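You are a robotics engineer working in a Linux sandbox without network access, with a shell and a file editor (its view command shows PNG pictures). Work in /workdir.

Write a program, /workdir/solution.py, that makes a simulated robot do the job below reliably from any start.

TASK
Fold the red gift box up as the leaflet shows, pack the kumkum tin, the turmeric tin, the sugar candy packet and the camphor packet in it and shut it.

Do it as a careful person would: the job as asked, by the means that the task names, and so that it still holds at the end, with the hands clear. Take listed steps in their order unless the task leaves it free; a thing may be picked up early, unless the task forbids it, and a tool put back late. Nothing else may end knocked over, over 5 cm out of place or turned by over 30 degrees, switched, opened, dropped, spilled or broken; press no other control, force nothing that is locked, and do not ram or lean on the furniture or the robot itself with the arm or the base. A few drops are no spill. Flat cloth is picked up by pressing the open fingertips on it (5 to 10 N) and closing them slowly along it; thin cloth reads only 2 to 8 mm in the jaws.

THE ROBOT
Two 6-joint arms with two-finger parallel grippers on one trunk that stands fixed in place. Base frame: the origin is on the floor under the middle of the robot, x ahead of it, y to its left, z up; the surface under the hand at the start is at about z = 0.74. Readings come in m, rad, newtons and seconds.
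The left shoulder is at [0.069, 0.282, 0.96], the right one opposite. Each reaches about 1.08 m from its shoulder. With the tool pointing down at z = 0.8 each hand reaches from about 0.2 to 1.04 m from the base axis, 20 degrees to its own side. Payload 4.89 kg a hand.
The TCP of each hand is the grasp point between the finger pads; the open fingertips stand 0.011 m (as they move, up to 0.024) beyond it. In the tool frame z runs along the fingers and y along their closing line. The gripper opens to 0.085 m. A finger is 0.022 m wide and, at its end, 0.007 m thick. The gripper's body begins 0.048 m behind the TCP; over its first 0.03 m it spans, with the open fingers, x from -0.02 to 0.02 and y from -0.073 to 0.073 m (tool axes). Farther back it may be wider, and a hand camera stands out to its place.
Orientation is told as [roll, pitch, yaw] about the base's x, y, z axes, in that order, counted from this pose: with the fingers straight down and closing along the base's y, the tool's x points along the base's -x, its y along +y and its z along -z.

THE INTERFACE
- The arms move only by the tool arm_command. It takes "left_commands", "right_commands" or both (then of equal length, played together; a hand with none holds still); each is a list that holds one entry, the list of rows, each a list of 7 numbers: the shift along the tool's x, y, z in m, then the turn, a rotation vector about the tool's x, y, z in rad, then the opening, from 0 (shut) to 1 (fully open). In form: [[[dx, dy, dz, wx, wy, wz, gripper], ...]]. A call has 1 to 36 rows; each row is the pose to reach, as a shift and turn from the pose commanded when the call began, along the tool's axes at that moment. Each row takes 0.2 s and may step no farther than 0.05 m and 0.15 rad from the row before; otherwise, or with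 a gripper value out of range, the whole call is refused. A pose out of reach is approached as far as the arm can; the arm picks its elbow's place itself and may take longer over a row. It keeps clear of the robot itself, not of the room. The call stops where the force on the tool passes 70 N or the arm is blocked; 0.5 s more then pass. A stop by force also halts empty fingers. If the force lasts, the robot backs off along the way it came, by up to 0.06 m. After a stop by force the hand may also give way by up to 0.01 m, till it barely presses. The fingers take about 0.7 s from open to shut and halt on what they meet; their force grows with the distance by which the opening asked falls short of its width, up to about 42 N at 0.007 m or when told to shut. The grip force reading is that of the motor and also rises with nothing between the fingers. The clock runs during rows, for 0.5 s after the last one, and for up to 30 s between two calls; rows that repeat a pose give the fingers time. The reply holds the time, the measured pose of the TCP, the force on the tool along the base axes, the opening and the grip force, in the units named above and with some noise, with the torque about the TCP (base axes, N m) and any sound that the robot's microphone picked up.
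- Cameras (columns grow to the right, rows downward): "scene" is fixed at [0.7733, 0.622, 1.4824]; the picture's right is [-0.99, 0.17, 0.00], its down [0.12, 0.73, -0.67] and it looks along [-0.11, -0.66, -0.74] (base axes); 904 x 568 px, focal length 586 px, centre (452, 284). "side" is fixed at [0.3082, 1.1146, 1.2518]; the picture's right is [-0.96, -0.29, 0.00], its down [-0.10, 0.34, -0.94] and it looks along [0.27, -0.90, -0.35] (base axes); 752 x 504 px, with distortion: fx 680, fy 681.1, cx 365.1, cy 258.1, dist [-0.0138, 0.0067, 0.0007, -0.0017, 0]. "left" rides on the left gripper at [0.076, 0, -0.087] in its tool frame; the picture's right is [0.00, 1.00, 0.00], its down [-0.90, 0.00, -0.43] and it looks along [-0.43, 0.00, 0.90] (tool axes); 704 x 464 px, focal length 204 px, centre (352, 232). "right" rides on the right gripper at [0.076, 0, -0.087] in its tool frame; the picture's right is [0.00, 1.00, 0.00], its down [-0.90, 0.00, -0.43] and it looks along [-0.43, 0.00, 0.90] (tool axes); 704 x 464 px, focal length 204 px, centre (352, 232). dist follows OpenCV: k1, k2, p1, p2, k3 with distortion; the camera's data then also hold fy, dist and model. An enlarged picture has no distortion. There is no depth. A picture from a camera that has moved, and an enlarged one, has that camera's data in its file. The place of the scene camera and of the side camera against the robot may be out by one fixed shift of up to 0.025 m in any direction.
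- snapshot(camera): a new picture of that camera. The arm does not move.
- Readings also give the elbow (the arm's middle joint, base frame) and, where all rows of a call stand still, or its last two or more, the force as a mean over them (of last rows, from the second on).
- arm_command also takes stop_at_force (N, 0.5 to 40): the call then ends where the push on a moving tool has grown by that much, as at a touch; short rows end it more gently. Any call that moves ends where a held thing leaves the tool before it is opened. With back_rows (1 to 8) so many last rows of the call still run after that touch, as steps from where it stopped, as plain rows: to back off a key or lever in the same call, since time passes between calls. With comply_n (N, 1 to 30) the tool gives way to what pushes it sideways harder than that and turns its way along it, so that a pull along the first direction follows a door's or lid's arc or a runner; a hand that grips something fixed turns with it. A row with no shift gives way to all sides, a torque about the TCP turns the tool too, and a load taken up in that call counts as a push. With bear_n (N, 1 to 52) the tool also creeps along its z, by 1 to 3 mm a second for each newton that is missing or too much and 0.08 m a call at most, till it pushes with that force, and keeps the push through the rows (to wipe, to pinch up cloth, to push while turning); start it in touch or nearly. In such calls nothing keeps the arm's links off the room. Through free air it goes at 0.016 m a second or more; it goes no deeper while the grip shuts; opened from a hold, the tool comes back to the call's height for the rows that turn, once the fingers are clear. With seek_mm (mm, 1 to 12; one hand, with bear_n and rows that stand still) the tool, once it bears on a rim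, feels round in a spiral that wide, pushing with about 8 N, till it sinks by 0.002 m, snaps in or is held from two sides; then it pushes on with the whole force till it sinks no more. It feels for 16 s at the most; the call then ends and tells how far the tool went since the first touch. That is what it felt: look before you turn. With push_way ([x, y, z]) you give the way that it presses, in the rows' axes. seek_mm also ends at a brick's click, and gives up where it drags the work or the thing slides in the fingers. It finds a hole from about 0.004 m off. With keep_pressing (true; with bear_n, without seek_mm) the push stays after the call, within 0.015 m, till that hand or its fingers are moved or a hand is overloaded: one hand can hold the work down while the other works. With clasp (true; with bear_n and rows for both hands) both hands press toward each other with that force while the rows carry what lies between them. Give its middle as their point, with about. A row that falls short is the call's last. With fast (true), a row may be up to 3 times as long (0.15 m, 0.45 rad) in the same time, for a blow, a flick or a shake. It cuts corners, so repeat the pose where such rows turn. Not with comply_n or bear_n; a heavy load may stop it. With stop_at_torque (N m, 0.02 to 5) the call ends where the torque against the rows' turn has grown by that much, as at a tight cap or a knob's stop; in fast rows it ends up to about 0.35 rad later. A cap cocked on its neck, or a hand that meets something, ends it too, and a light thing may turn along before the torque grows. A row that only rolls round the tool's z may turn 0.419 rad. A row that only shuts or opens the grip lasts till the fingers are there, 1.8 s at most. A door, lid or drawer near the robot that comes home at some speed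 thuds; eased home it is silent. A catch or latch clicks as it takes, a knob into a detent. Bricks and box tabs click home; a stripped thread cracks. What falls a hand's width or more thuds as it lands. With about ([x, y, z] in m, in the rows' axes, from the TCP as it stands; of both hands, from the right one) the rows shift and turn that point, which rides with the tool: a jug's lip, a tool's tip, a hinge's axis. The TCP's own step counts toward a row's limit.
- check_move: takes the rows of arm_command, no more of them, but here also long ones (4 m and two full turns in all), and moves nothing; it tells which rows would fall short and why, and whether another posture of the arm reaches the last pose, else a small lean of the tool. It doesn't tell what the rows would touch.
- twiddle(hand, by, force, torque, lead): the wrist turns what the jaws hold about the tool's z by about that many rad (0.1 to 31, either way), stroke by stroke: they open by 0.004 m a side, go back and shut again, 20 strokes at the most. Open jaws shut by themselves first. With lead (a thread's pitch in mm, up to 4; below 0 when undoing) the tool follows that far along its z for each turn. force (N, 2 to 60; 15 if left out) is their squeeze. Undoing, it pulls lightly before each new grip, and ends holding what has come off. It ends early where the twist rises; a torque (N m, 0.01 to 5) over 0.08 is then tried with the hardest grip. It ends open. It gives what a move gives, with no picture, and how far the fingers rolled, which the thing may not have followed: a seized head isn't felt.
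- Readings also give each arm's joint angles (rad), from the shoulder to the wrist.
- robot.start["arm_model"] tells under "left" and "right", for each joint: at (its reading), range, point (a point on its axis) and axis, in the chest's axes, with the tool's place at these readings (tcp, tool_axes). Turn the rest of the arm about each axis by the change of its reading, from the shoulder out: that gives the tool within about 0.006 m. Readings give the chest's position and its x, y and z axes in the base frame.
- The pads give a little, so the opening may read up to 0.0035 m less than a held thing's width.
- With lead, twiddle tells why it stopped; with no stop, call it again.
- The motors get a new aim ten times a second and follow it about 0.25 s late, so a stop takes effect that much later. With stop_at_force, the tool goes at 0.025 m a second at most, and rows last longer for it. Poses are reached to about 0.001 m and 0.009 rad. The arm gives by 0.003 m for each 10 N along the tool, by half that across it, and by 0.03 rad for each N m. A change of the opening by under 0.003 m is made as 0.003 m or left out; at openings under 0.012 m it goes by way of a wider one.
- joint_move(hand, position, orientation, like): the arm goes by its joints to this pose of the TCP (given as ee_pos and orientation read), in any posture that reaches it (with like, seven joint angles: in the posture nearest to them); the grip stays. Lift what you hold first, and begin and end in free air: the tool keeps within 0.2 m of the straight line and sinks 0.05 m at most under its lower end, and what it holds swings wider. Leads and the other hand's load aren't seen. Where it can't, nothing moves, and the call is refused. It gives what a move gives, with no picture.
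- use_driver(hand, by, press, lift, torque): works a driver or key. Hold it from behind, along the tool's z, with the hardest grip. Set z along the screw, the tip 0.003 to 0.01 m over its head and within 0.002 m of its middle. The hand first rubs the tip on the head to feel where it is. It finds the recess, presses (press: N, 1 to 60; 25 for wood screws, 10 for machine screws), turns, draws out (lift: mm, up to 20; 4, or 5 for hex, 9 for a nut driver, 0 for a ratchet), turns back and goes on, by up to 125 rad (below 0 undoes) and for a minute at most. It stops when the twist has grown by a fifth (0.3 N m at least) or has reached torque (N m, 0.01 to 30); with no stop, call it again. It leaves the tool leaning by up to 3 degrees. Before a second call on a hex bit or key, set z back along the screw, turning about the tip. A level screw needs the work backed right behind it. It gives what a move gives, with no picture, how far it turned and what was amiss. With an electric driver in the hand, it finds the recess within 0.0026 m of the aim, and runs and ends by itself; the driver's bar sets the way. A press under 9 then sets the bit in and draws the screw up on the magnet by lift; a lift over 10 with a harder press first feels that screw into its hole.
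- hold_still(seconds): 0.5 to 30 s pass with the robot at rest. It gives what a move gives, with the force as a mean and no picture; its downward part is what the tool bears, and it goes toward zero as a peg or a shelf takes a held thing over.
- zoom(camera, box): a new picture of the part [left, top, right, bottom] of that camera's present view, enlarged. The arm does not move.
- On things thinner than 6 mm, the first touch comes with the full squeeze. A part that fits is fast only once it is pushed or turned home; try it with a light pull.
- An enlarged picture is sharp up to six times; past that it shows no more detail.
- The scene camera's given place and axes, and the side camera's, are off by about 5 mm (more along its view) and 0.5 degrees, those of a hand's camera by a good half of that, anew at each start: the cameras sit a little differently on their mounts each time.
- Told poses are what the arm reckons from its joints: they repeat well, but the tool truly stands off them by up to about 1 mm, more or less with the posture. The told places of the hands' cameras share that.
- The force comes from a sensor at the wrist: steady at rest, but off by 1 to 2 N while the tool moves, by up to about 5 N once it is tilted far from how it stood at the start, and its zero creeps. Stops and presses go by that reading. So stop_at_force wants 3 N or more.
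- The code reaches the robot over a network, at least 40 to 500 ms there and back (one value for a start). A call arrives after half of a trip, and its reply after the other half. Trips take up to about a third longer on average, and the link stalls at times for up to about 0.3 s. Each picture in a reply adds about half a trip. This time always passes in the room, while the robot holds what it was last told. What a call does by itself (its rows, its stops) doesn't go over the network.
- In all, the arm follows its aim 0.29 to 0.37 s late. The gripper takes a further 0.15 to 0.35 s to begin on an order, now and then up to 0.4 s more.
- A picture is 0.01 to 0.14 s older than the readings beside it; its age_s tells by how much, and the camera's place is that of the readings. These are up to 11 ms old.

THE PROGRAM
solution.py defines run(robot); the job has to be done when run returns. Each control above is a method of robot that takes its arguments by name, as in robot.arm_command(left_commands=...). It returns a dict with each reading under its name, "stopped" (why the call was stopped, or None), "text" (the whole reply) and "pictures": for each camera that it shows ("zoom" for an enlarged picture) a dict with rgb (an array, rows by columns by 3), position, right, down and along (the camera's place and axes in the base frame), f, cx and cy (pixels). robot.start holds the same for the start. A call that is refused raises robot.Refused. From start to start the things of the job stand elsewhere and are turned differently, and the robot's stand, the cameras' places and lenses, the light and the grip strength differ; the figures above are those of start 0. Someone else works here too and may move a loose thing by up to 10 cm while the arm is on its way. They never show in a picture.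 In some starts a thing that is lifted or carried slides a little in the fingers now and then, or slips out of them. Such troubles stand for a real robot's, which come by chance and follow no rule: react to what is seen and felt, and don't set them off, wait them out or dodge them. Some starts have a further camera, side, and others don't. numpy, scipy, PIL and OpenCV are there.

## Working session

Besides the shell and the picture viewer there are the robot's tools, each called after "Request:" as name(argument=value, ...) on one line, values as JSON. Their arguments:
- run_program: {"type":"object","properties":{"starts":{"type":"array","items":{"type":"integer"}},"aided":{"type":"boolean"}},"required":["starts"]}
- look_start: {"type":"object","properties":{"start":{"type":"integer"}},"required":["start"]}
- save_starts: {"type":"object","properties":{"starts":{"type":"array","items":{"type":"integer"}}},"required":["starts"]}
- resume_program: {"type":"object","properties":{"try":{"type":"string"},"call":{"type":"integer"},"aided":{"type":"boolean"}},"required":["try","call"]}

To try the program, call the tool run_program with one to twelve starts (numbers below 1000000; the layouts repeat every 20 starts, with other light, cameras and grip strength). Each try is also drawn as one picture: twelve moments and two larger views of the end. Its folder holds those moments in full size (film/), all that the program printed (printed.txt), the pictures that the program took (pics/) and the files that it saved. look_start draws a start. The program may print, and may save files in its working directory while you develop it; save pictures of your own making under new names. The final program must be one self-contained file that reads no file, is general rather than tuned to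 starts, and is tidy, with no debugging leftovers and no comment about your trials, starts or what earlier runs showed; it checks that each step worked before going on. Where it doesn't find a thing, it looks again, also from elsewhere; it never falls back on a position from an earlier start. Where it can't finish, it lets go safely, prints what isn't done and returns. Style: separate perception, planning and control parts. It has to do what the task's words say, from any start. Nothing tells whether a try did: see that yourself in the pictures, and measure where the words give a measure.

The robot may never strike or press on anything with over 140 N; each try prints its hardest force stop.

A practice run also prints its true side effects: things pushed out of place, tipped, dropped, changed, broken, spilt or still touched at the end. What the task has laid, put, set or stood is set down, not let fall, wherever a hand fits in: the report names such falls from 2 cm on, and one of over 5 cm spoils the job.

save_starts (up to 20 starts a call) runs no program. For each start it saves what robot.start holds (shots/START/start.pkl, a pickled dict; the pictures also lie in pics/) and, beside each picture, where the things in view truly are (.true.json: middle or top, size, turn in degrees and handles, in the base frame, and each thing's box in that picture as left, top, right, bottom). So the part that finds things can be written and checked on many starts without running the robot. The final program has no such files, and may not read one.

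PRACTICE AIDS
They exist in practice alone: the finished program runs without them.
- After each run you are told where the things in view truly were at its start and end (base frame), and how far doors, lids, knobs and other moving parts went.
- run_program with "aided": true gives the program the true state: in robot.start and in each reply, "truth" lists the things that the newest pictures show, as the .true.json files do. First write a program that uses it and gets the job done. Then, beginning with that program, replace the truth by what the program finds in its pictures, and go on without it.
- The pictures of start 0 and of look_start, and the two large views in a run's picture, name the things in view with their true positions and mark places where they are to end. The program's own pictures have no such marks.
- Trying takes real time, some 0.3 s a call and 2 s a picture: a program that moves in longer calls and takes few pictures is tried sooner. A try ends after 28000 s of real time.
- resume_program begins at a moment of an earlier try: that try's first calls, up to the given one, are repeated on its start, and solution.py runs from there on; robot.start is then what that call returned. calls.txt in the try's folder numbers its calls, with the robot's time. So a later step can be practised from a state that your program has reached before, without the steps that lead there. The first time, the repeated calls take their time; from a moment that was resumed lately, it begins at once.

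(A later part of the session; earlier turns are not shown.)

```bash
cd /workdir; cat dev/job.py
```

```text
# ---------------------------------------------------------------- the job

class Step(NamedTuple):
    name: str
    action: Callable
    creases: tuple = ()


class Job:
    """The steps in the leaflet's order. Each ends with a check, raises Setback if that fails, and can be begun anew."""

    def __init__(self, robot):
        self.arms, self.eyes = Arms(robot), Eyes(robot)
        self.box, self.items, self.edge = None, {}, None
        self.holding = None     # the hand that holds the box down, and its key
        self.load = None        # the item that is being carried, and its grasp
        self.lost = set()       # items that have slipped out of the fingers
        self.views = []

    def steps(self):
        return [
            Step("find the things", self.survey),
            Step("lay the blank out", self.lay_out),
            Step("fold the front wall", self.fold_front, ("front",)),
            Step("fold the back wall", self.fold_back, ("back", "lid")),
            Step("move the box off the edge", self.push_away),
            *[Step(f"fold the {hand} ears", partial(self.fold_ears, hand), (f"{hand} front ear", f"{hand} back ear"))
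              for hand in ("right", "left")],
            *[Step(f"fold and lock the {hand} side", partial(self.fold_side, hand), (f"{hand} outer",)) for hand in HANDS],
            *[Step(f"pack the {item.name}", partial(self.pack, item)) for item in SLOTS],
            *[Step(f"fold the {hand} wing", partial(self.fold_wing, hand), (f"{hand} wing",)) for hand in HANDS],
            Step("fold the flap", self.fold_flap, ("lid", "flap")),
            Step("shut the lid", self.shut_lid, ("lid", "flap"))]

    def attempt(self, step):
        """Tries a step up to four times; returns what went wrong the last time, or None if it worked."""
        trouble = None
        for _ in range(4):
            try:
                if trouble:
                    self.retreat()
                    if self.box:
                        self.look(*step.creases)
                step.action()
                return None
            except (Setback, self.arms.robot.Refused, ValueError) as error:
                trouble = f"{error}."
                print(f"Trying to {step.name}: {trouble}")
        return trouble

    def retreat(self):
        """Puts down what is carried and draws the hands back from the box, the holding one last."""
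        if self.load and self.gripping(self.load[1]):
            self.put_aside()
        elif self.load:
            self.lost.add(self.load[0])
        self.load = None
        for hand in self.free_hands():
            key = self.arms.key[hand]
            if self.arms.width(hand) > key.w + 3:
                key = key.but(w=min(STROKE, self.arms.width(hand) + 12))
            back = key.moved(*-45 * key.axes()[:, 2])
            self.arms.move({hand: [key] * 4 + [back, back.but(z=max(back.z, TABLE + 240))]}, step=25)
            if self.box:
                self.arms.move({hand: self.frame(hand).keys(PERCH.but(z=240))})
        self.release()

    # ---- moving and looking

    def frame(self, hand="right"):
        return Frame(self.box["x"], self.box["y"], FACING + wrap(self.box["yaw"] - FACING), SIGN[hand])

    def move(self, paths, **options):
        stopped = self.arms.move(paths, **options)
        if stopped and "stop_at_force" not in options:
            raise Setback(stopped)
        return stopped

    def go(self, hand, *keys, **options):
        return self.move({hand: self.frame(hand).keys(*keys)}, **options)

    def approach(self, hand, *keys):
        """Goes through free air to where a fine move begins."""
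        self.go(hand, *keys, keys[-1])
        self.arms.settle([hand])

    def felt(self, hand):
        """Where the hand is, in its box frame."""
        key = self.arms.measured(hand)
        return np.array([*self.frame(hand).local(key[:2]), key.z - TABLE])

    def free_hands(self):
        return [hand for hand in HANDS if not self.holding or hand != self.holding[0]]

    def perch(self, hands, z=PERCH.z):
        frames = {hand: self.frame(hand) if self.box.get("front") else self.frame(hand)._replace(yaw=FACING)
                  for hand in hands}
        self.move({hand: frame.keys(*[PERCH.but(z=z)] * 3) for hand, frame in frames.items()})
        self.arms.settle(hands)

    def look(self, *creases, hands=None, z=PERCH.z):
        """Finds the box again from beside it, and measures the named creases; returns how far it has moved."""
        hands = hands or self.free_hands()
        for height in (z, z + 130):
            self.perch(hands, height)
            self.views = [self.eyes.view(hand) for hand in hands]
            box = self.eyes.box(self.views, self.box, creases)
            if box:
                moved = np.linalg.norm(place_of(box) - place_of(self.box)) + 2 * abs(wrap(box["yaw"] - self.box["yaw"]))
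                self.box = box
                return moved
        raise Setback("the box isn't seen")

    def expect(self, angles, tolerance=20, **options):
        self.box.update(angles)
        self.look(*angles, **options)
        for name, angle in angles.items():
            if abs(self.box[name] - angle) > tolerance:
                raise Setback(f"the {name} stands at {self.box[name]:.0f} degrees")

    def hold(self, hand, key):
        """One hand presses the box on the table while the other works."""
        if self.holding == (hand, key) and self.arms.force(hand)[2] > 9:
            return
        self.release()
        for _ in range(3):
            self.go(hand, key.but(z=100))
            if self.look(hands=[OTHER[hand]]) < 8:
                break
        self.holding = (hand, key)
        self.approach(hand, key.moved(z=8))
        self.go(hand, *[key.moved(z=-8.5)] * 2, step=6)
        if self.arms.force(hand)[2] < 9:
            raise Setback("the holding hand feels no box")

    def release(self):
        if self.holding:
            hand, key = self.holding
            self.holding = None
            self.go(hand, key.moved(z=10), key.but(z=100), PERCH)

    # ---- making ready

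    def survey(self):
        views = []
        for x, y, turn in ((520, 200, 0), (680, 300, 90), (460, 330, -30), (760, 170, 20)):
            self.move({hand: [Key(x, -s * y, TABLE + 325, -180 + s * turn, w=STROKE)] * 4 for hand, s in SIGN.items()})
            views = views[-2:] + [self.eyes.view(hand) for hand in HANDS]
            self.box = self.eyes.find_blank(views) if len(views) > 2 else None
            self.edge = self.edge or self.box and self.eyes.table_edge(views, self.box)
            if self.box and self.edge:
                for item in ITEMS:
                    self.items[item] = self.eyes.find_item(item, views, self.box, self.edge) or self.items.get(item)
                if all(self.items.values()):
                    self.perch(HANDS)
                    self.box = self.eyes.find_blank(views + [self.eyes.view(hand) for hand in HANDS]) or self.box
                    return
        raise Setback("not everything is seen")

    def lay_out(self):
        """Clears the middle of the table and slides the blank there, its front wall over the edge."""
        for _ in range(14):
            blocking = [item for item, state in self.items.items()
                        if distance_to_route(place_of(state), self.box, self.edge) < 300 or abs(state["y"]) < 280]
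            goal = laid_out(self.edge)
            ahead, aside = self.frame().point(24, -HALF_Y) - goal.point(24, -HALF_Y)
            if blocking:
                self.park(min(blocking, key=lambda item: self.grasp(item, False).cost))
            elif abs(ahead) > 6 or abs(aside) > 12 or abs(wrap(self.box["yaw"] - FACING)) > 4:
                self.slide_blank()
            else:
                return
        raise Setback("the blank doesn't come to its place")

    def slide_blank(self):
        self.look()
        plan = plan_stroke(self.box, self.edge)
        if not plan:
            return self.drag_blank()
        self.move({hand: [key.moved(z=70)] * 3 for hand, key in plan[0].items()})
        box = self.eyes.box([self.eyes.view(hand) for hand in HANDS], self.box)
        if box and np.linalg.norm(place_of(box) - place_of(self.box)) < 5 and abs(box["yaw"] - self.box["yaw"]) < 2:
            beside, paths = plan
            self.move({hand: [key.moved(z=10)] * 2 for hand, key in beside.items()})
            self.arms.settle(HANDS)
            self.move({hand: [key.moved(z=-1.5)] * 2 for hand, key in beside.items()}, step=6)
            level = {hand: self.arms.measured(hand).z - TABLE + 0.3 for hand in HANDS}
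            self.move({hand: [key.moved(z=level[hand]) for key in [beside[hand], *keys, keys[-1]]]
                       for hand, keys in paths.items()}, step=10, turn=4)
            ends = {hand: np.array(keys[-1][:2]) for hand, keys in paths.items()}
            self.move({hand: [keys[-1].moved(*0.025 * (ends[hand] - ends[OTHER[hand]]), z) for z in (2, 70)]
                       for hand, keys in paths.items()})
            moved = Frame(*(ends["left"] + ends["right"]) / 2, self.box["yaw"] + paths["left"][-1].cam - beside["left"].cam)
            self.box.update(x=moved.x, y=moved.y, yaw=moved.yaw)
        self.look()

    def drag_blank(self):
        """Where no notches can be used, one fingertip presses on the floor and draws the blank to the middle."""
        hand = "left" if self.box["y"] > 0 else "right"
        key = Key(*self.frame().point(0, 30), TABLE + CARD, -180)
        shift = turning_place(self.edge) - self.frame().point(*HUB)
        self.move({OTHER[hand]: [self.arms.key[OTHER[hand]].but(y=330 * SIGN[hand])], hand: [key.moved(z=70), key.moved(z=8)]})
        self.move({hand: [key.moved(z=-2), key.moved(z=-2), key.moved(*shift, -2), key.moved(*shift, 20)]}, step=12)
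        self.box.update(x=self.box["x"] + shift[0], y=self.box["y"] + shift[1])
        self.look()

    # ---- carrying

    def grasp(self, item, packing):
        others = np.vstack([other.footprint(state) for other, state in self.items.items() if other is not item])
        return plan_grasp(item, self.items[item], others, packing)

    def pick(self, item, packing):
        """Takes the item and lifts it; returns the grasp, or None if it can't be taken as packing needs it."""
        for _ in range(7):
            rough = self.grasp(item, packing)
            if packing and not rough.possible:
                return None
            hand = rough.hand
            self.move({hand: [rough.key.moved(z=95)] * 2})
            self.arms.settle([hand])
            view = self.eyes.view(hand)
            state = self.eyes.item(item, [self.eyes.closer(view, self.items[item], 70)], self.items[item])
            if not state:
                self.items[item] = self.eyes.find_item(item, [view], self.box, self.edge) or self.seek(item)
                continue
            self.items[item] = state
            grasp = self.grasp(item, packing)
            if grasp.hand != hand or abs(grasp.key.cam - rough.key.cam) > 45 or math.dist(grasp.key[:2], rough.key[:2]) > 25:
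                continue
            self.move({hand: [grasp.key.moved(z=28)]})
            if not self.move({hand: [grasp.key]}, stop_at_force=8):
                key = grasp.key.but(w=grasp.size - 6)
                self.move({hand: [key] * 5})
                if self.gripping(grasp) and not self.arms.move({hand: [key.moved(z=35)] * 3}, step=15, carrying=True):
                    self.load = (item, grasp._replace(key=key))
                    return self.load[1]
            opened = self.arms.key[hand].but(w=grasp.key.w)
            self.move({hand: [opened] * 4 + [grasp.key.moved(z=95)]})
        raise Setback(f"the {item.name} can't be gripped")

    def gripping(self, grasp):
        return abs(self.arms.width(grasp.hand) - grasp.size + 1) < 3.5

    def seek(self, item):
        """Looks for an item from several places."""
        for x, y in ((0, 330), (200, 330), (100, 480)):
            self.move({hand: [self.arms.key[hand].but(z=TABLE + 280)] +
                       [Key(self.edge + 130 + x, -SIGN[hand] * y, TABLE + 280, -180, w=STROKE)] * 3
                       for hand in self.free_hands()})
            state = self.eyes.find_item(item, [self.eyes.view(hand) for hand in self.free_hands()], self.box, self.edge)
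            if state:
                return state
        raise Setback(f"the {item.name} isn't seen")

    def set_down(self, hand, key, leeway=20):
        """Lowers what the hand carries till it stands, and lets go, unless it meets something too far above key."""
        self.move({hand: [key.moved(z=-1.5)]}, stop_at_force=5, carrying=True)
        if not self.gripping(self.load[1]):
            raise Setback(f"the {self.load[0].name} slipped")
        if self.arms.measured(hand).z > key.z + leeway:
            raise Setback(f"the {self.load[0].name} met something")
        key = self.arms.key[hand].but(w=self.arms.width(hand) + 3.6)
        self.move({hand: [key] * 5})
        self.load = None
        self.move({hand: [key.moved(*np.tan(np.radians([key.lx, key.ly])) * 85, 85)]}, step=25)

    def put_aside(self):
        item, (_, hand, key, *_) = self.load
        x, y = plan_parking(self.items[item], [state for other, state in self.items.items() if other is not item],
                            self.box, self.edge)
        key, here = key.but(x=x, y=y), self.arms.key[hand]
        height = key.z + (OVER_WALL if self.box.get("front") else 35)
        self.move({hand: [here.but(z=height), key.but(z=height), key.moved(z=20)]}, step=35, carrying=True)
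        self.items[item] = {"x": x, "y": y, "yaw": self.items[item]["yaw"]}
        self.set_down(hand, key)

    def park(self, item):
        self.pick(item, False)
        self.put_aside()

    # ---- folding

    def fold_front(self):
        if self.box.get("front", 0) < 20:
            self.lay_out()
        self.hold("left", HOLD_BLANK)
        below = front_key(0)
        self.approach("right", below.moved(y=-14, z=75), below.moved(y=-14, z=25))
        if self.go("right", below.moved(y=-14, z=-5), below.moved(y=-4, z=-5), stop_at_force=12):
            self.edge -= 8
            raise Setback("the table is in the way under the front wall")
        self.go("right", *[front_key(angle) for angle in range(0, 139, 6)], step=10)
        self.go("right", front_key(146), front_key(154), front_key(161), front_key(168), step=2)
        self.arms.wait(4)
        force = np.linalg.norm(self.arms.force("right"))
        self.go("right", *[front_key(angle) for angle in range(145, 69, -15)],
                front_key(70).moved(y=-10), front_key(70).moved(y=-10, z=60))
        self.box.update({"right front ear": -38, "left front ear": -38})
        self.release()
        self.expect({"front": 92})
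        if force < 8:
            raise Setback("the front wall wasn't felt")

    def feel_edge(self, hand, key, axis):
        """Sets a finger on the table beside an edge of the blank and presses it against that edge.
        That corrects the box's place along the axis; returns the height of the table as this hand reads it."""
        self.approach(hand, key(0, -9, 70), key(0, -9, 10))
        self.go(hand, *[key(0, -9, -2)] * 2, step=6)
        height = self.felt(hand)[2] - 0.4
        self.go(hand, *[key(0, 2.5, height)] * 2, step=4)
        shift = np.eye(2)[axis] * (self.felt(hand)[axis] - key(0, 0, 0)[axis])
        if not -1.7 < shift[axis] < 5:
            raise Setback("the blank's edge isn't where it was seen")
        self.box["x"], self.box["y"] = self.frame(hand).point(*shift)
        return height

    def lift_back(self):
        self.hold("left", HOLD_AHEAD)
        height = self.feel_edge("right", back_edge_key, 1)
        self.go("right", back_edge_key(0, 1.7, height), back_edge_key(2, 1.8, height),
                back_edge_key(7, 2.0, height, lx=11), back_edge_key(13, 2.2, height, lx=23), step=10)
        self.go("right", back_edge_key(13, 2.2, height, -88, 23), back_under_key(13.5, height, 38), turn=3)
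        self.go("right", *[back_under_key(angle, height, 38) for angle in (16, 19, 22, 26, 30, 35, *range(40, 95, 6))], step=25)
        clear = back_under_key(30).moved(y=10)
        self.go("right", *[back_under_key(angle) for angle in range(80, 29, -10)], clear, clear.moved(z=90))
        self.release()
        self.expect({"back": 38}, 18)

    def fold_back(self):
        if self.box.get("back", 0) < 20:
            self.lift_back()
        self.hold("left", HOLD_SIDE)
        clear = back_under_key(20).moved(y=10)
        self.go("right", clear.but(x=150, z=170), clear.moved(z=90), clear, *[back_under_key(angle) for angle in range(30, 131, 10)])
        self.go("right", back_key(130, 120), back_key(130), step=25)
        self.go("right", back_key(145), back_key(157), back_key(169), step=2)
        self.arms.wait(5)
        force = np.linalg.norm(self.arms.force("right"))
        off = back_key(100, 50).but(ly=25)
        self.go("right", back_key(135), off, off.moved(y=50, z=10), off.moved(200, 70, 40).but(w=0, ly=0, cam=-120))
        self.box.update({"right back ear": -28, "left back ear": -28, "back": 92})
        self.release()
        self.expect({"back": 92, "lid": 0}, 15)
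        if force < 8:
            raise Setback("the back wall wasn't felt")

    def push_away(self):
        """Near the trunk the hands can't lean, so two spread fingers push the box farther in by its front wall."""
        if self.box["x"] < WORK_X - 20:
            key = Key(0, -HALF_Y - 1.5, 12, -90, 0, -8, 80, -11)
            self.go("right", key.moved(y=-15, z=90), key.moved(y=-15))
            self.move({"right": [Frame(WORK_X, self.box["y"], FACING).key(key)] * 2}, step=12)
            self.box.update(x=WORK_X, yaw=FACING)
            self.go("right", key.moved(y=-15), key.moved(y=-15, z=90))
            self.look()
            if self.box["x"] < WORK_X - 20:
                raise Setback("the box hasn't moved")

    def fold_ears(self, hand):
        self.hold(OTHER[hand], HOLD_FLOOR)
        for end in (-1, 1):
            outside = ear_key(end, 0).but(y=end * 116)
            self.approach(hand, outside.but(x=200, y=end * 70, z=70), outside.but(x=175, z=30), outside)
            self.go(hand, ear_key(end, 0), ear_key(end, 20), step=15)
            self.go(hand, *[ear_key(end, angle) for angle in np.linspace(35, 158, 9)], step=25)
            self.arms.wait(1)
            self.go(hand, *[ear_key(end, angle) for angle in (130, 105, 80)], ear_key(end, 80).but(x=175, z=30))
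        for end in (1, -1) if hand == "left" else ():
            key = upright_key(end)
            self.go(hand, key.but(x=175, y=end * 95), key.but(y=end * 95), key, key,
                    key.but(y=end * 90), key.but(x=175, y=end * 90))
        self.expect({f"{hand} front ear": 87, f"{hand} back ear": 87}, 45)

    def fold_side(self, hand):
        self.hold(OTHER[hand], HOLD_FLOOR)
        standing = self.box.get(f"{hand} outer", 0) > 75
        if not standing:
            self.roll_side(hand)
        self.lock_side(hand, standing)
        self.box.update({f"{hand} top": 90, f"{hand} inner": 90})
        self.expect({f"{hand} outer": 90})

    def roll_side(self, hand):
        if self.box.get(f"{hand} outer", 0) > 20:
            height, below = 1.5, side_under_key(16.5, 1.5)
            self.approach(hand, below.moved(x=20, z=90), below.moved(x=20), below)
        else:
            height = self.feel_edge(hand, side_edge_key, 0)
            self.go(hand, side_edge_key(0, 1.7, height), side_edge_key(3, 1.8, height),
                    side_edge_key(10, 2.2, height, ly=-11), side_edge_key(16, 2.8, height, ly=-26), step=10)
            self.go(hand, side_edge_key(16, 2.8, height, -178, -26), side_under_key(16.5, height), turn=3)
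        self.go(hand, *[side_under_key(angle, height) for angle in range(18, 91, 6)],
                *[side_turn_key(turn) for turn in range(0, 91, 15)], step=15)
        self.go(hand, *[side_over_key(angle) for angle in range(-80, 6, 14)],
                *[side_roll_key(angle) for angle in range(10, 71, 15)], step=15)

    def lock_side(self, hand, from_above):
        """Pinches the inner wall home, lets go while bearing down so that the tabs find their slots, and presses them in."""
        clicks, pinch = self.arms.clicks, Key(89, -4, 14, -90, 0, -6)
        for _ in range(2):
            if from_above:
                self.go(hand, *[pinch.but(x=84, z=75, w=36)] * 3, pinch.but(x=84, w=36), step=20)
            self.go(hand, *[pinch.but(x=x) for x in (84, 85, 86, 86)])
            for _ in range(6):
                self.go(hand, pinch, pinch.but(z=24), step=2)
                if self.arms.width(hand) < 12.5:
                    break
            self.go(hand, *[pinch.but(z=12)] * 3, *[pinch.but(z=12, w=26)] * 4, pinch.but(z=75, w=26),
                    *[pinch.but(z=75)] * 2, pinch.but(x=88, z=65))
            self.go(hand, *[pinch.but(x=88, z=51)] * 3, step=5)
            self.go(hand, pinch.but(z=90))
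            if self.arms.clicks >= clicks + 2:
                return
            from_above = True
        raise Setback("the tabs didn't click")

    # ---- packing

    def inspect(self, item):
        """Looks into the box, and measures the item if it is seen there."""
        self.look()
        state = self.eyes.packed(item, [self.eyes.closer(view, self.box, 110) for view in self.views], self.box)
        self.items[item] = state or self.items[item]

    def pack(self, item):
        self.release()
        if item in self.lost:
            self.inspect(item)
        if not self.items[item].get("z"):
            self.look()
            self.put_in(item)
            self.inspect(item)
        for _ in range(3 if item in PUSHED_TO else 0):
            outline = self.frame().local(item.footprint(self.items[item]))
            if (outline[:, 0] / PUSHED_TO[item]).min() > 0.88:
                break
            self.push_aside(item, outline)
            self.inspect(item)

    def note_packed(self, item, x, y):
        x, y = self.frame().point(x, y)
        self.items[item] = {"x": x, "y": y, "z": CARD, "yaw": self.box["yaw"] + 90}

    def put_in(self, item):
        grasp = self.pick(item, True)
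        if not grasp:
            self.park(item)
            grasp = self.pick(item, True)
        if not grasp:
            raise Setback(f"there is no room to grip the {item.name}")
        _, hand, key, *_ = grasp
        x, y = SLOTS[item]
        key = Key(x * SIGN[hand], y, key.z - TABLE + CARD, -90, 0, -LEAN, key.w)
        over = key.moved(z=OVER_WALL - CARD)
        self.go(hand, key.but(x=230, y=-10).moved(z=32), over.but(x=160, y=-10), over, over, step=35, carrying=True)
        self.arms.settle([hand])
        self.set_down(hand, self.frame(hand).key(key), 9)
        self.note_packed(item, x, y)

    def push_aside(self, item, outline):
        """A fingertip pushes a packet toward its side wall, out of the tins' way."""
        hand = "right" if PUSHED_TO[item] > 0 else "left"
        self.hold(OTHER[hand], HOLD_RIM)
        key = Key((outline[:, 0] * SIGN[hand]).min() - 7, outline[:, 1].mean(), 15, -90, -9, -LEAN, 0, 0, -7)
        self.approach(hand, key.but(y=key.y - 18, z=90), key.moved(y=-5, z=20))
        self.go(hand, key, *[key.but(x=abs(PUSHED_TO[item]))] * 2, stop_at_force=10)
        key = key.but(x=self.felt(hand)[0] - 4)
        self.note_packed(item, SIGN[hand] * (key.x + 4 + item.width / 2), key.y)
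        self.go(hand, key, key.moved(-5, -18, 80))
        self.release()

    # ---- shutting

    def fold_wing(self, hand):
        self.hold(OTHER[hand], HOLD_RIM_WIDE)
        behind = wing_key(0)
        self.go(hand, behind.but(x=185, y=0, z=115), behind.but(x=175, y=85), behind.moved(y=12))
        self.go(hand, *[wing_key(angle) for angle in (*range(0, 151, 15), 162)], step=20)
        self.arms.wait(2)
        self.go(hand, *[wing_key(angle) for angle in (140, 115, 90)], wing_key(90).but(x=150))
        self.release()
        self.expect({f"{hand} wing": 88}, 25, z=280)

    def fold_flap(self):
        """A shut gripper bears on the flap's upright edge, tips the lid forward and folds the flap under its push."""
        if self.box.get("flap", 0) > 30:
            return
        self.hold("left", HOLD_RIM_WIDE)
        self.look("lid", z=280)
        edge = flap_key(180 - self.box["back"] - self.box["lid"], 0, FLAP, -5, 6).moved(y=-1.5)
        self.go("right", edge.moved(z=40), edge.moved(z=4))
        self.go("right", *[edge.moved(z=-2.5)] * 2, step=3)
        self.go("right", *[flap_key(rise, angle, FLAP - press, ly, 6) for rise, angle, press, ly in (
            (84, 3, 3, -9), (78, 6, 4, -14), (79, 15, 6, -16), (82, 30, 4, -16), (84, 45, 2, -16),
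            (85, 60, 0, -14), (85, 75, 0, -12), (85, 90, 0, -9))], step=4)
        self.arms.wait(1)
        off = flap_key(87, 50, FLAP, -10, 6)
        self.go("right", flap_key(87, 70, FLAP, -10, 6), off, off.moved(z=15), off.moved(z=50))
        self.release()
        self.expect({"flap": 48}, 20, z=280)

    def shut_lid(self):
        self.hold("left", HOLD_RIM_WIDE)
        rise = min(87, 180 - self.box["back"] - self.box["lid"])
        if rise > 25:
            over = fork_key(rise, 55, 36, 3, 12)
            self.approach("right", over.but(z=255), over.moved(z=30))
            self.go("right", over, *[fork_key(min(rise, pose[0]), *pose[1:]) for pose in (
                (87, 80, 34, 10, 10), (82, 95, 30, 20, 2), (65, 100, 28, 28), (45, 105, 28, 33), (32, 110, 28, 35),
                (25, 112, 28, 35), (20, 110, 28, 35), (16, 106, 25, 35))], step=6)
        press = Key(-25, -36, 84, 0, 0, -10, 42, 0, -21)
        if rise <= 25:
            self.approach("right", press.but(z=130))
        self.go("right", press, press, press.but(z=70), press.but(z=56), step=5)
        self.arms.wait(3)
        self.go("right", press.but(z=64), press.but(z=120), step=15)
        self.release()
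        self.expect({"lid": 90, "flap": 90}, 10)


def run(robot):
    job = Job(robot)
    steps = job.steps()
    for index, step in enumerate(steps):
        trouble = job.attempt(step)
        if trouble:
            with contextlib.suppress(Setback, robot.Refused):
                job.retreat()
            print("Not done:", "; ".join(step.name for step in steps[index:]) + ".")
            return
    print("The box is folded, packed and shut.")
```

```bash
cd /workdir; cat dev/see.py
```

```text
# ---------------------------------------------------------------- the things

CARD = 3.0
HALF_X, HALF_Y, WALL = 93.3, 56.3, 55.3
LID, FLAP, SIDE = 109.4, 49.0, 115.2


def both_halves(*corners):
    return [*corners, *[(-x, y) for x, y in reversed(corners)]]


def blank_panels():
    """name: (parent, a point on the crease, its axis, outline), as they lie in the flat blank."""
    panels = {
        "floor": (None, (0, 0), (1, 0), both_halves((93.3, -56.3), (93.3, 56.3))),
        "front": ("floor", (0, -56.3), (-1, 0), both_halves((9, -111.3), (90, -111.3), (90, -56.3))),
        "back": ("floor", (0, 56.3), (1, 0), both_halves((90, 56.3), (90, 111.6))),
        "lid": ("back", (0, 111.6), (1, 0), both_halves((82, 111.6), (82, 221))),
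        "flap": ("lid", (0, 221), (1, 0), both_halves((77.5, 221), (77.5, 250), (72, 264), (57, 270))),
    }
    ear = [(90, 58.8), (138, 58.8), (138, 94.3), (117, 107.8), (90, 109.8)]
    wing = [(82, 114), (92, 117), (102, 124), (115, 140), (128, 162), (128, 198), (82, 214)]
    for side, s in (("right", 1), ("left", -1)):
        for name, parent, outline in (
                ("front ear", "front", [(x, -y) for x, y in ear]), ("back ear", "back", ear), ("wing", "lid", wing),
                ("outer", "floor", [(93.3, -57), (148.3, -57), (148.3, 57), (93.3, 57)]),
                ("top", f"{side} outer", [(148.3, -53.5), (155.2, -53.5), (155.2, 53.5), (148.3, 53.5)]),
                ("inner", f"{side} top", [(155.2, -53.5), (208.5, -51), (208.5, 51), (155.2, 53.5)])):
            panels[f"{side} {name}"] = (parent, (s * outline[0][0], 0), (0, -s), [(s * x, y) for x, y in outline])
    return panels


PANELS = blank_panels()
STOPPED = ("lid", "left outer", "right outer")      # creases that can't pass a right angle


def box_faces(state, eye=None):
    """The panels' outlines in the base frame; state holds x, y, yaw and the creases' angles.
    With eye, each is the face of the card that is seen from there."""
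    poses, faces = {None: (spin(0, 0, state["yaw"]), np.array([state["x"], state["y"], TABLE + CARD / 2]))}, {}
    for name, (parent, point, axis, outline) in PANELS.items():
        axes, origin = poses[parent]
        fold, point = spin(*(state.get(name, 0.0) * np.array([*axis, 0]))), np.array([*point, 0])
        axes, origin = poses[name] = axes @ fold, origin + axes @ (point - fold @ point)
        faces[name] = np.array(outline) @ axes[:, :2].T + origin
        if eye is not None:
            faces[name] += axes[:, 2] * np.sign((eye - origin) @ axes[:, 2]) * CARD / 2
    return faces


class Item(NamedTuple):
    name: str
    colour: str
    length: float
    width: float
    height: float

    @property
    def round(self):
        return self.length == self.width

    def faces(self, state, eye=None):
        rim = np.array([(cos(a), sin(a)) for a in range(0, 360, 15)] if self.round else
                       [(1, 1), (-1, 1), (-1, -1), (1, -1)]) * [self.length / 2, self.width / 2]
        rim = rim @ turn2(state["yaw"]).T + [state["x"], state["y"]]
        foot, top = (np.c_[rim, np.full(len(rim), TABLE + state.get("z", 0.0) + z)] for z in (0, self.height))
        faces = {i: np.array([foot[i - 1], foot[i], top[i], top[i - 1]]) for i in range(len(rim))}
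        return {"top": top, **faces}

    def top(self, state, eye=None):
        return {"top": self.faces(state)["top"]}

    def footprint(self, state):
        rim = self.faces(state)["top"][:, :2]
        return np.linspace(rim, np.roll(rim, 1, 0), 9).reshape(-1, 2)


SUGAR = Item("sugar candy packet", "white", 75, 48, 24)
CAMPHOR = Item("camphor packet", "green", 52, 38, 22)
KUMKUM = Item("kumkum tin", "crimson", 43, 43, 24)
TURMERIC = Item("turmeric tin", "yellow", 43, 43, 24)
ITEMS = (SUGAR, CAMPHOR, KUMKUM, TURMERIC)


# ---------------------------------------------------------------- perception

MOUNT = ("right", "down", "along", "pitch", "pan", "roll")
GRID = 3.0
GRID_X, GRID_Y = np.arange(120, 1200, GRID), np.arange(-690, 750, GRID)


class View:
    """A picture of a hand's camera, sorted into colours."""

    def __init__(self, hand, picture):
        self.hand = hand
        self.place = 1000 * np.array(picture["position"])
        self.axes = np.array([picture["right"], picture["down"], picture["along"]])
        self.f, self.centre = picture["f"], np.array([picture["cx"], picture["cy"]]) - 0.5
        r, g, b = cv2.split(cv2.GaussianBlur(picture["rgb"].astype(np.float32), (0, 0), 0.7))
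        self.shape = r.shape
        warm = (r - b > 0.25 * r) & (g - b > 0.25 * (r - b)) & (g - b < 0.5 * (r - b))
        light = np.median(r[warm]) if warm.any() else 130.0
        pale, hue = (b - 0.62 * r) / (r + 10), (g - b) / (np.abs(r - b) + 8)
        brown = np.median(hue[warm]) if warm.any() else 0.32
        self.colours = {name: np.clip(5 * score, -1, 1) for name, score in {
            "red": (0.67 * r - 2 * g + b - 3) / (r + 10),
            "crimson": np.minimum(2.4 * (0.62 * brown - hue), 2 * (r - 1.2 * g - 3) / (r + 10)),
            "yellow": np.minimum(g - 0.55 * r - 0.45 * b - 2, r - 0.95 * g) * 2 / (r + 10),
            "green": (g - 0.98 * r - 2) / (g + 10),
            "white": np.minimum(pale, (b - 0.7 * light) / light),
            "wood": np.minimum.reduce([-pale + 0.12, (2 * g - b - 0.67 * r) / (r + 10),
                                       (0.55 * r + 0.45 * b - g) * 2 / (r + 10)]),
        }.items()}
        self.colours["crimson"] = cv2.morphologyEx(self.colours["crimson"], cv2.MORPH_CLOSE,
                                                   cv2.getStructuringElement(cv2.MORPH_ELLIPSE, (9, 9)))
        self.colours.update(gold=np.clip(hue, 0, 0.6), blue=b)
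        dark = (np.maximum(r, g) < 0.62 * light) & (np.abs(r - g) < 0.16 * r + 2) & (b > 0.55 * r)
        dark = cv2.morphologyEx(dark.astype(np.uint8), cv2.MORPH_OPEN, np.ones((7, 7)))
        self.hidden = cv2.dilate(dark, np.ones((9, 9))).astype(np.float32)

    def project(self, points, state):
        """Pixels of base points; state holds how the camera sits off its told place."""
        mount = [state.get((self.hand, part), 0.0) for part in MOUNT]
        seen = ((points - self.place) @ self.axes.T - mount[:3]) @ spin(*mount[3:])
        return self.centre + self.f * seen[..., :2] / np.maximum(seen[..., 2:], 1.0)

    def sample(self, image, pixels, outside):
        return cv2.remap(image, pixels.astype(np.float32), None, cv2.INTER_LINEAR, borderValue=outside)

    def silhouette(self, faces, state):
        mask = np.zeros(self.shape, np.float32)
        for face in faces.values():
            cv2.fillPoly(mask, [np.int32(np.clip(self.project(face, state), -3e4, 3e4) * 16)], 1, shift=4)
        return mask

    def behind(self, faces, state):
        """This view without what the faces cover."""
        view = copy.copy(self)
        view.hidden = np.maximum(self.hidden, cv2.dilate(self.silhouette(faces, state), np.ones((5, 5))))
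        return view

    def whitened(self, faces, state):
        """This view with white taken to be as bright as the faces are."""
        view, blue = copy.copy(self), self.colours["blue"]
        bright = blue[self.silhouette(faces, state) > 0]
        if len(bright):
            view.colours = {"white": np.clip(5 * (blue / np.float32(np.percentile(bright, 60) + 1) - 0.72), -1, 1)}
        return view


def top_view(views, mounts, colour, height, xs=GRID_X, ys=GRID_Y):
    """How much each grid cell at that height has the colour: 1 to -1, and 0 where it isn't seen."""
    cells = np.stack(np.broadcast_arrays(xs[:, None], ys, TABLE + height), -1)
    total, count = 0, 0
    for view in views:
        pixels = view.project(cells, mounts)
        seen = 1 - view.sample(view.hidden, pixels, 1)
        total, count = total + seen * view.sample(view.colours[colour], pixels, 0), count + seen
    return total / np.maximum(count, 1)


def search(chart, faces, turns, margin):
    """The place and turn at which the faces best cover the chart's colour, with none around them."""
    best = (-2.0, None)
    for yaw in turns:
        outlines = [face[:, 1::-1] / GRID for face in faces({"x": 0, "y": 0, "yaw": yaw}).values()]
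        half = int(max(np.abs(outline).max() for outline in outlines) + margin / GRID + 2)
        inside = np.zeros((2 * half + 1,) * 2, np.uint8)
        for outline in outlines:
            cv2.fillPoly(inside, [np.int32((outline + half) * 16)], 1, shift=4)
        around = (cv2.distanceTransform(1 - inside, cv2.DIST_L2, 3) <= margin / GRID) & (inside == 0)
        match = cv2.filter2D(chart, -1, np.float32(inside / inside.sum() - around / around.sum()) / 2,
                             borderType=cv2.BORDER_CONSTANT)
        i, j = np.unravel_index(match.argmax(), match.shape)
        if match[i, j] > best[0]:
            best = (float(match[i, j]), {"x": GRID_X[i], "y": GRID_Y[j], "yaw": float(yaw)})
    return best


def sweep(views, faces, colour, guess, choices):
    """Tries the values that choices lists for each entry in turn, and keeps those that cover most of the colour.
    What the views don't tell stays as guessed."""
    evidence = [view.colours[colour] * (1 - view.hidden) for view in views]

    def cover(state):
        return sum(cv2.mean(seen * view.silhouette(faces(state, view.place), state))[0]
                   for view, seen in zip(views, evidence))

    state = dict(guess)
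    for name, values in choices:
        scores = np.array([cover({**state, name: value}) for value in values])
        state[name] = float(values[np.argmax(scores / (abs(scores.max()) + 1e-9) - 4e-5 * np.abs(values - guess[name]))])
    return state


def find_ring(views, mounts, near, height, reach):
    """How clear the gold ring on the kumkum tin's lid is, and its place, within reach of a place."""
    steps = np.arange(-reach - 22.0, reach + 23.0)
    gold = top_view(views, mounts, "gold", height, near["x"] + steps, near["y"] + steps)
    i, j = np.mgrid[-22:23, -22:23]
    radius, sector = np.hypot(i, j), (np.arctan2(i, j) * 3 / math.pi + 6).astype(int) % 6
    ring, field = np.exp(-((radius - 18.3) / 1.2) ** 2), (radius > 11) & (radius < 15.5)

    def mean(weights):
        return cv2.filter2D(gold, -1, np.float32(weights / weights.sum()))[22:-22, 22:-22]

    contrast = np.sort([mean(ring * (sector == k)) - mean(field * (sector == k)) for k in range(6)], 0)
    match = contrast[1:4].mean(0) - np.maximum(mean(field) - 0.28, 0)
    i, j = np.unravel_index(match.argmax(), match.shape)
    return float(match[i, j]), {"x": near["x"] + i - reach, "y": near["y"] + j - reach, "yaw": 0.0}


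class Outline:
    """Points on the border of a model as one view shows it, and where the colour really ends there."""

    def __init__(self, view, faces, state, colour, span):
        self.view, self.faces = view, faces
        shapes = faces(state, view.place)
        mask = view.silhouette(shapes, state)
        self.unit = max(1.0, 0.8 * view.f / np.linalg.norm(np.vstack(list(shapes.values())).mean(0) - view.place))
        first, second, share, names, offset = [], [], [], [], 0
        for name, shape in shapes.items():
            pixels = view.project(shape, state)
            for i in range(len(shape)):
                n = int(np.clip(np.linalg.norm(pixels[i] - pixels[i - 1]) / 3, 1, 40))
                first += [offset + i] * n
                second += [offset + (i - 1) % len(shape)] * n
                share += list((np.arange(n) + 0.5) / n)
                names += [name] * n
            offset += len(shape)
        self.first, self.second, self.share = np.array(first), np.array(second), np.array(share)[:, None]
        corners = view.project(np.vstack(list(shapes.values())), state)
        normal = (corners[self.first] - corners[self.second])[:, ::-1] * [1, -1]
        normal /= np.linalg.norm(normal, axis=1, keepdims=True) + 1e-9
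        pixels = self.pixels(state)

        def across(image, steps, outside=0):
            return view.sample(image, pixels[:, None] + normal[:, None] * np.array(steps)[:, None], outside)

        normal *= np.sign(across(mask, [-2.0]) - across(mask, [2.0]))
        steps = np.arange(-span * self.unit, span * self.unit + 0.1, 0.5)
        border = (across(mask, [1.5, 2.5, 4.0]).max(1) < 0.5) & (across(mask, [-1.5, -3.0]).min(1) > 0.5)
        keep = border & (across(view.hidden, steps, 1).max(1) < 0.5)
        profile = across(view.colours[colour], steps)
        last = np.cumsum(profile, 1).argmax(1).clip(0, len(steps) - 2)
        before, after = (profile[np.arange(len(last)), last + i] for i in (0, 1))
        self.found = ((before > 0) & (after <= 0))[keep]
        edge = steps[last] + 0.5 * before / np.maximum(before - after, 1e-6)
        self.edge, self.normal = (pixels + normal * edge[:, None])[keep], normal[keep]
        self.first, self.second, self.share = self.first[keep], self.second[keep], self.share[keep]
        self.names = np.array(names, object)[keep]

    def pixels(self, state):
        corners = np.vstack(list(self.faces(state, self.view.place).values()))
        return self.view.project(corners[self.first] * self.share + corners[self.second] * (1 - self.share), state)

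    def misses(self, state):
        miss = ((self.pixels(state) - self.edge) * self.normal).sum(1) / self.unit + state.get("blur", 0.0)
        return np.where(self.found, miss, 99.0)


def fit(views, faces, colour, guess, spread, spans=(14, 9, 5, 4)):
    """Adjusts the entries of guess that spread names till the model's border lies on the colour's.
    Returns the state, and for each face whether its border points were met."""
    spread = {**spread, "blur": 0.5}
    names, scale = list(spread), np.array(list(spread.values()), float)
    start = np.array([guess.get(name, 0.0) for name in names])
    values = start.copy()

    def state(values):
        return {**guess, **dict(zip(names, values))}

    def misses(values):
        return np.concatenate([outline.misses(state(values)) for outline in outlines])

    for span in spans:
        outlines = [Outline(view, faces, state(values), colour, span) for view in views]
        miss, origin = misses(values), values
        slope = np.array([(misses(values + 0.02 * step) - miss) / 0.02 for step in np.diag(scale)]).T
        for _ in range(6):
            weight = 0.3 / (1 + ((miss + slope @ ((values - origin) / scale)) / (span / 5)) ** 2)
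            values = origin - scale * np.linalg.solve((slope.T * weight) @ slope + np.eye(len(scale)),
                                                      (slope.T * weight) @ miss + (origin - start) / scale)
    result = state(values)
    del result["blur"]
    return result, Support(np.concatenate([outline.names for outline in outlines]), np.abs(misses(values)) < 1.5)


class Support(NamedTuple):
    names: np.ndarray
    met: np.ndarray

    def share(self, *faces):
        """The part of the faces' visible border (of all, if none is named) that the picture bears out."""
        met = self.met[[name in faces for name in self.names]] if faces and len(self.met) else self.met
        return met.sum() / max(len(met), 8)


class Eyes:
    """Finds the things with the two hand cameras."""

    def __init__(self, robot):
        self.robot = robot
        self.mounts = {}

    def view(self, hand):
        return View(hand, self.robot.snapshot(camera=hand)["pictures"][hand])

    def closer(self, view, near, radius):
        """An enlarged picture of a place, from a camera that still stands as in view."""
        around = np.array([near["x"], near["y"], TABLE + 15]) + radius * np.vstack([view.axes[:2], -view.axes[:2]])
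        pixels = np.clip(view.project(around, self.mounts), 0, view.shape[::-1]).astype(int)
        if np.ptp(pixels, axis=0).min() < 16:
            return view
        picture = self.robot.zoom(camera=view.hand, box=[*pixels.min(0).tolist(), *pixels.max(0).tolist()])
        return View(view.hand, picture["pictures"]["zoom"])

    def find_blank(self, views):
        """The flat blank, or None. Its outline also tells how the cameras sit on the hands."""
        score, guess = search(top_view(views, self.mounts, "red", CARD), box_faces, range(0, 360, 5), 20)
        mounts = {(hand, part): size for hand in HANDS for part, size in zip(MOUNT, (2.5, 2.5, 2.5, 0.3, 0.3, 0.3))}
        state, support = fit(views, box_faces, "red", guess, {"x": 20, "y": 20, "yaw": 5, **mounts})
        if score < 0.5 or support.share() < 0.65:
            return None
        self.mounts = {name: state[name] for name in mounts}
        return self._own(state)

    def table_edge(self, views, box):
        """The x of the table's near edge."""
        views = [view.behind(box_faces(box), self.mounts) for view in views]
        wood = top_view(views, self.mounts, "wood", 0)[GRID_X < box["x"] + 30][:, np.abs(GRID_Y) < 480]
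        step = np.where(wood[4:] * wood[:-4] != 0, wood[4:] - wood[:-4], 0).sum(1)
        i = 3 + step[3:-4].argmax()
        return float(np.average(GRID_X[i - 1:i + 6], weights=step[i - 3:i + 4].clip(1e-6))) if step[i] > 100 else None

    def box(self, views, last, creases=()):
        """The box near where it was last, with the named creases measured anew; or None."""
        state = {**self.mounts, **last}
        place = [(name, last[name] + np.arange(-half, half + 1, step))
                 for name, half, step in (("x", 120, 8), ("y", 120, 8), ("yaw", 45, 5))]
        angles = [(name, np.minimum(last.get(name, 0.0) + np.arange(-135, 91, 7.5), 90 if name in STOPPED else 180))
                  for name in creases]
        for choices in (angles, 2 * place + angles + place):
            guess = sweep(views, box_faces, "red", {**dict.fromkeys(creases, 0.0), **state}, choices)
            spread = {"x": 6, "y": 6, "yaw": 2, **dict.fromkeys(creases, 4),
                      **{name: 2 for name in ("front", "back", "lid") if last.get(name) and name not in creases}}
            if last.get("back") and "lid" not in spread:
                spread["lid"] = 3
            found, support = fit(views, box_faces, "red", guess, spread, spans=(8, 5, 4, 3))
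            self.share = support.share()
            if support.share() > 0.55:
                return self._own(found)
        return None

    def item(self, item, views, near, reach=20):
        """The item, measured near a place; or None."""
        if item is KUMKUM:
            score, state = find_ring(views, self.mounts, near, near.get("z", 0.0) + item.height, reach)
            self.share = score
            return {**near, **state} if score > 0.1 else None
        guess, faces = {**self.mounts, **near}, item.faces
        if item.colour == "white":
            # White card in the shade looks like anything else, so only the top is used.
            views, faces = [view.whitened(item.top(near), guess) for view in views], item.top
        state, support = fit(views, faces, item.colour, guess, {"x": 8, "y": 8, "yaw": 8}, spans=(9, 5, 4, 3))
        self.share = support.share()
        return self._own(state) if support.share() > 0.45 else None

    def find_item(self, item, views, box, edge):
        """The item anywhere on the table beside the box; or None."""
        views = [view.behind(box_faces(box), self.mounts) for view in views]
        colour = top_view(views, self.mounts, item.colour, 0.8 * item.height)
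        wood = top_view(views, self.mounts, "wood", 0)
        chart = np.float32(np.where(colour > -0.6, colour + 0.6, -np.clip(wood + 0.3, -0.5, 1)) * (colour != 0))
        chart[(GRID_X < edge) | (GRID_X > edge + 600)] = 0
        for _ in range(4):
            score, guess = search(chart, item.faces, [0] if item.round else range(0, 180, 15), 18)
            if score < 0.55:
                return None
            state = guess if item is KUMKUM else self.item(item, views, guess)
            if state:
                return state
            chart[np.hypot(GRID_X[:, None] - guess["x"], GRID_Y - guess["y"]) < 50] = 0
        return None

    def packed(self, item, views, box):
        """The item on the floor of the open box; or None."""
        faces = box_faces(box)
        views = [view.behind({name: faces[name] for name in ("front", f"{view.hand} outer", f"{view.hand} top")},
                             self.mounts) for view in views]
        if item is KUMKUM:
            return self.item(item, views, {"x": box["x"], "y": box["y"], "z": CARD}, 70)
        chart = top_view(views, self.mounts, item.colour, CARD + 0.8 * item.height)
        chart[np.hypot(GRID_X[:, None] - box["x"], GRID_Y - box["y"]) > 100] = 0
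        score, guess = search(chart, item.faces, [0] if item.round else range(0, 180, 10), 10)
        return self.item(item, views, {**guess, "z": CARD}) if score > 0.3 else None

    @staticmethod
    def _own(state):
        return {name: float(value) for name, value in state.items() if isinstance(name, str)}
```

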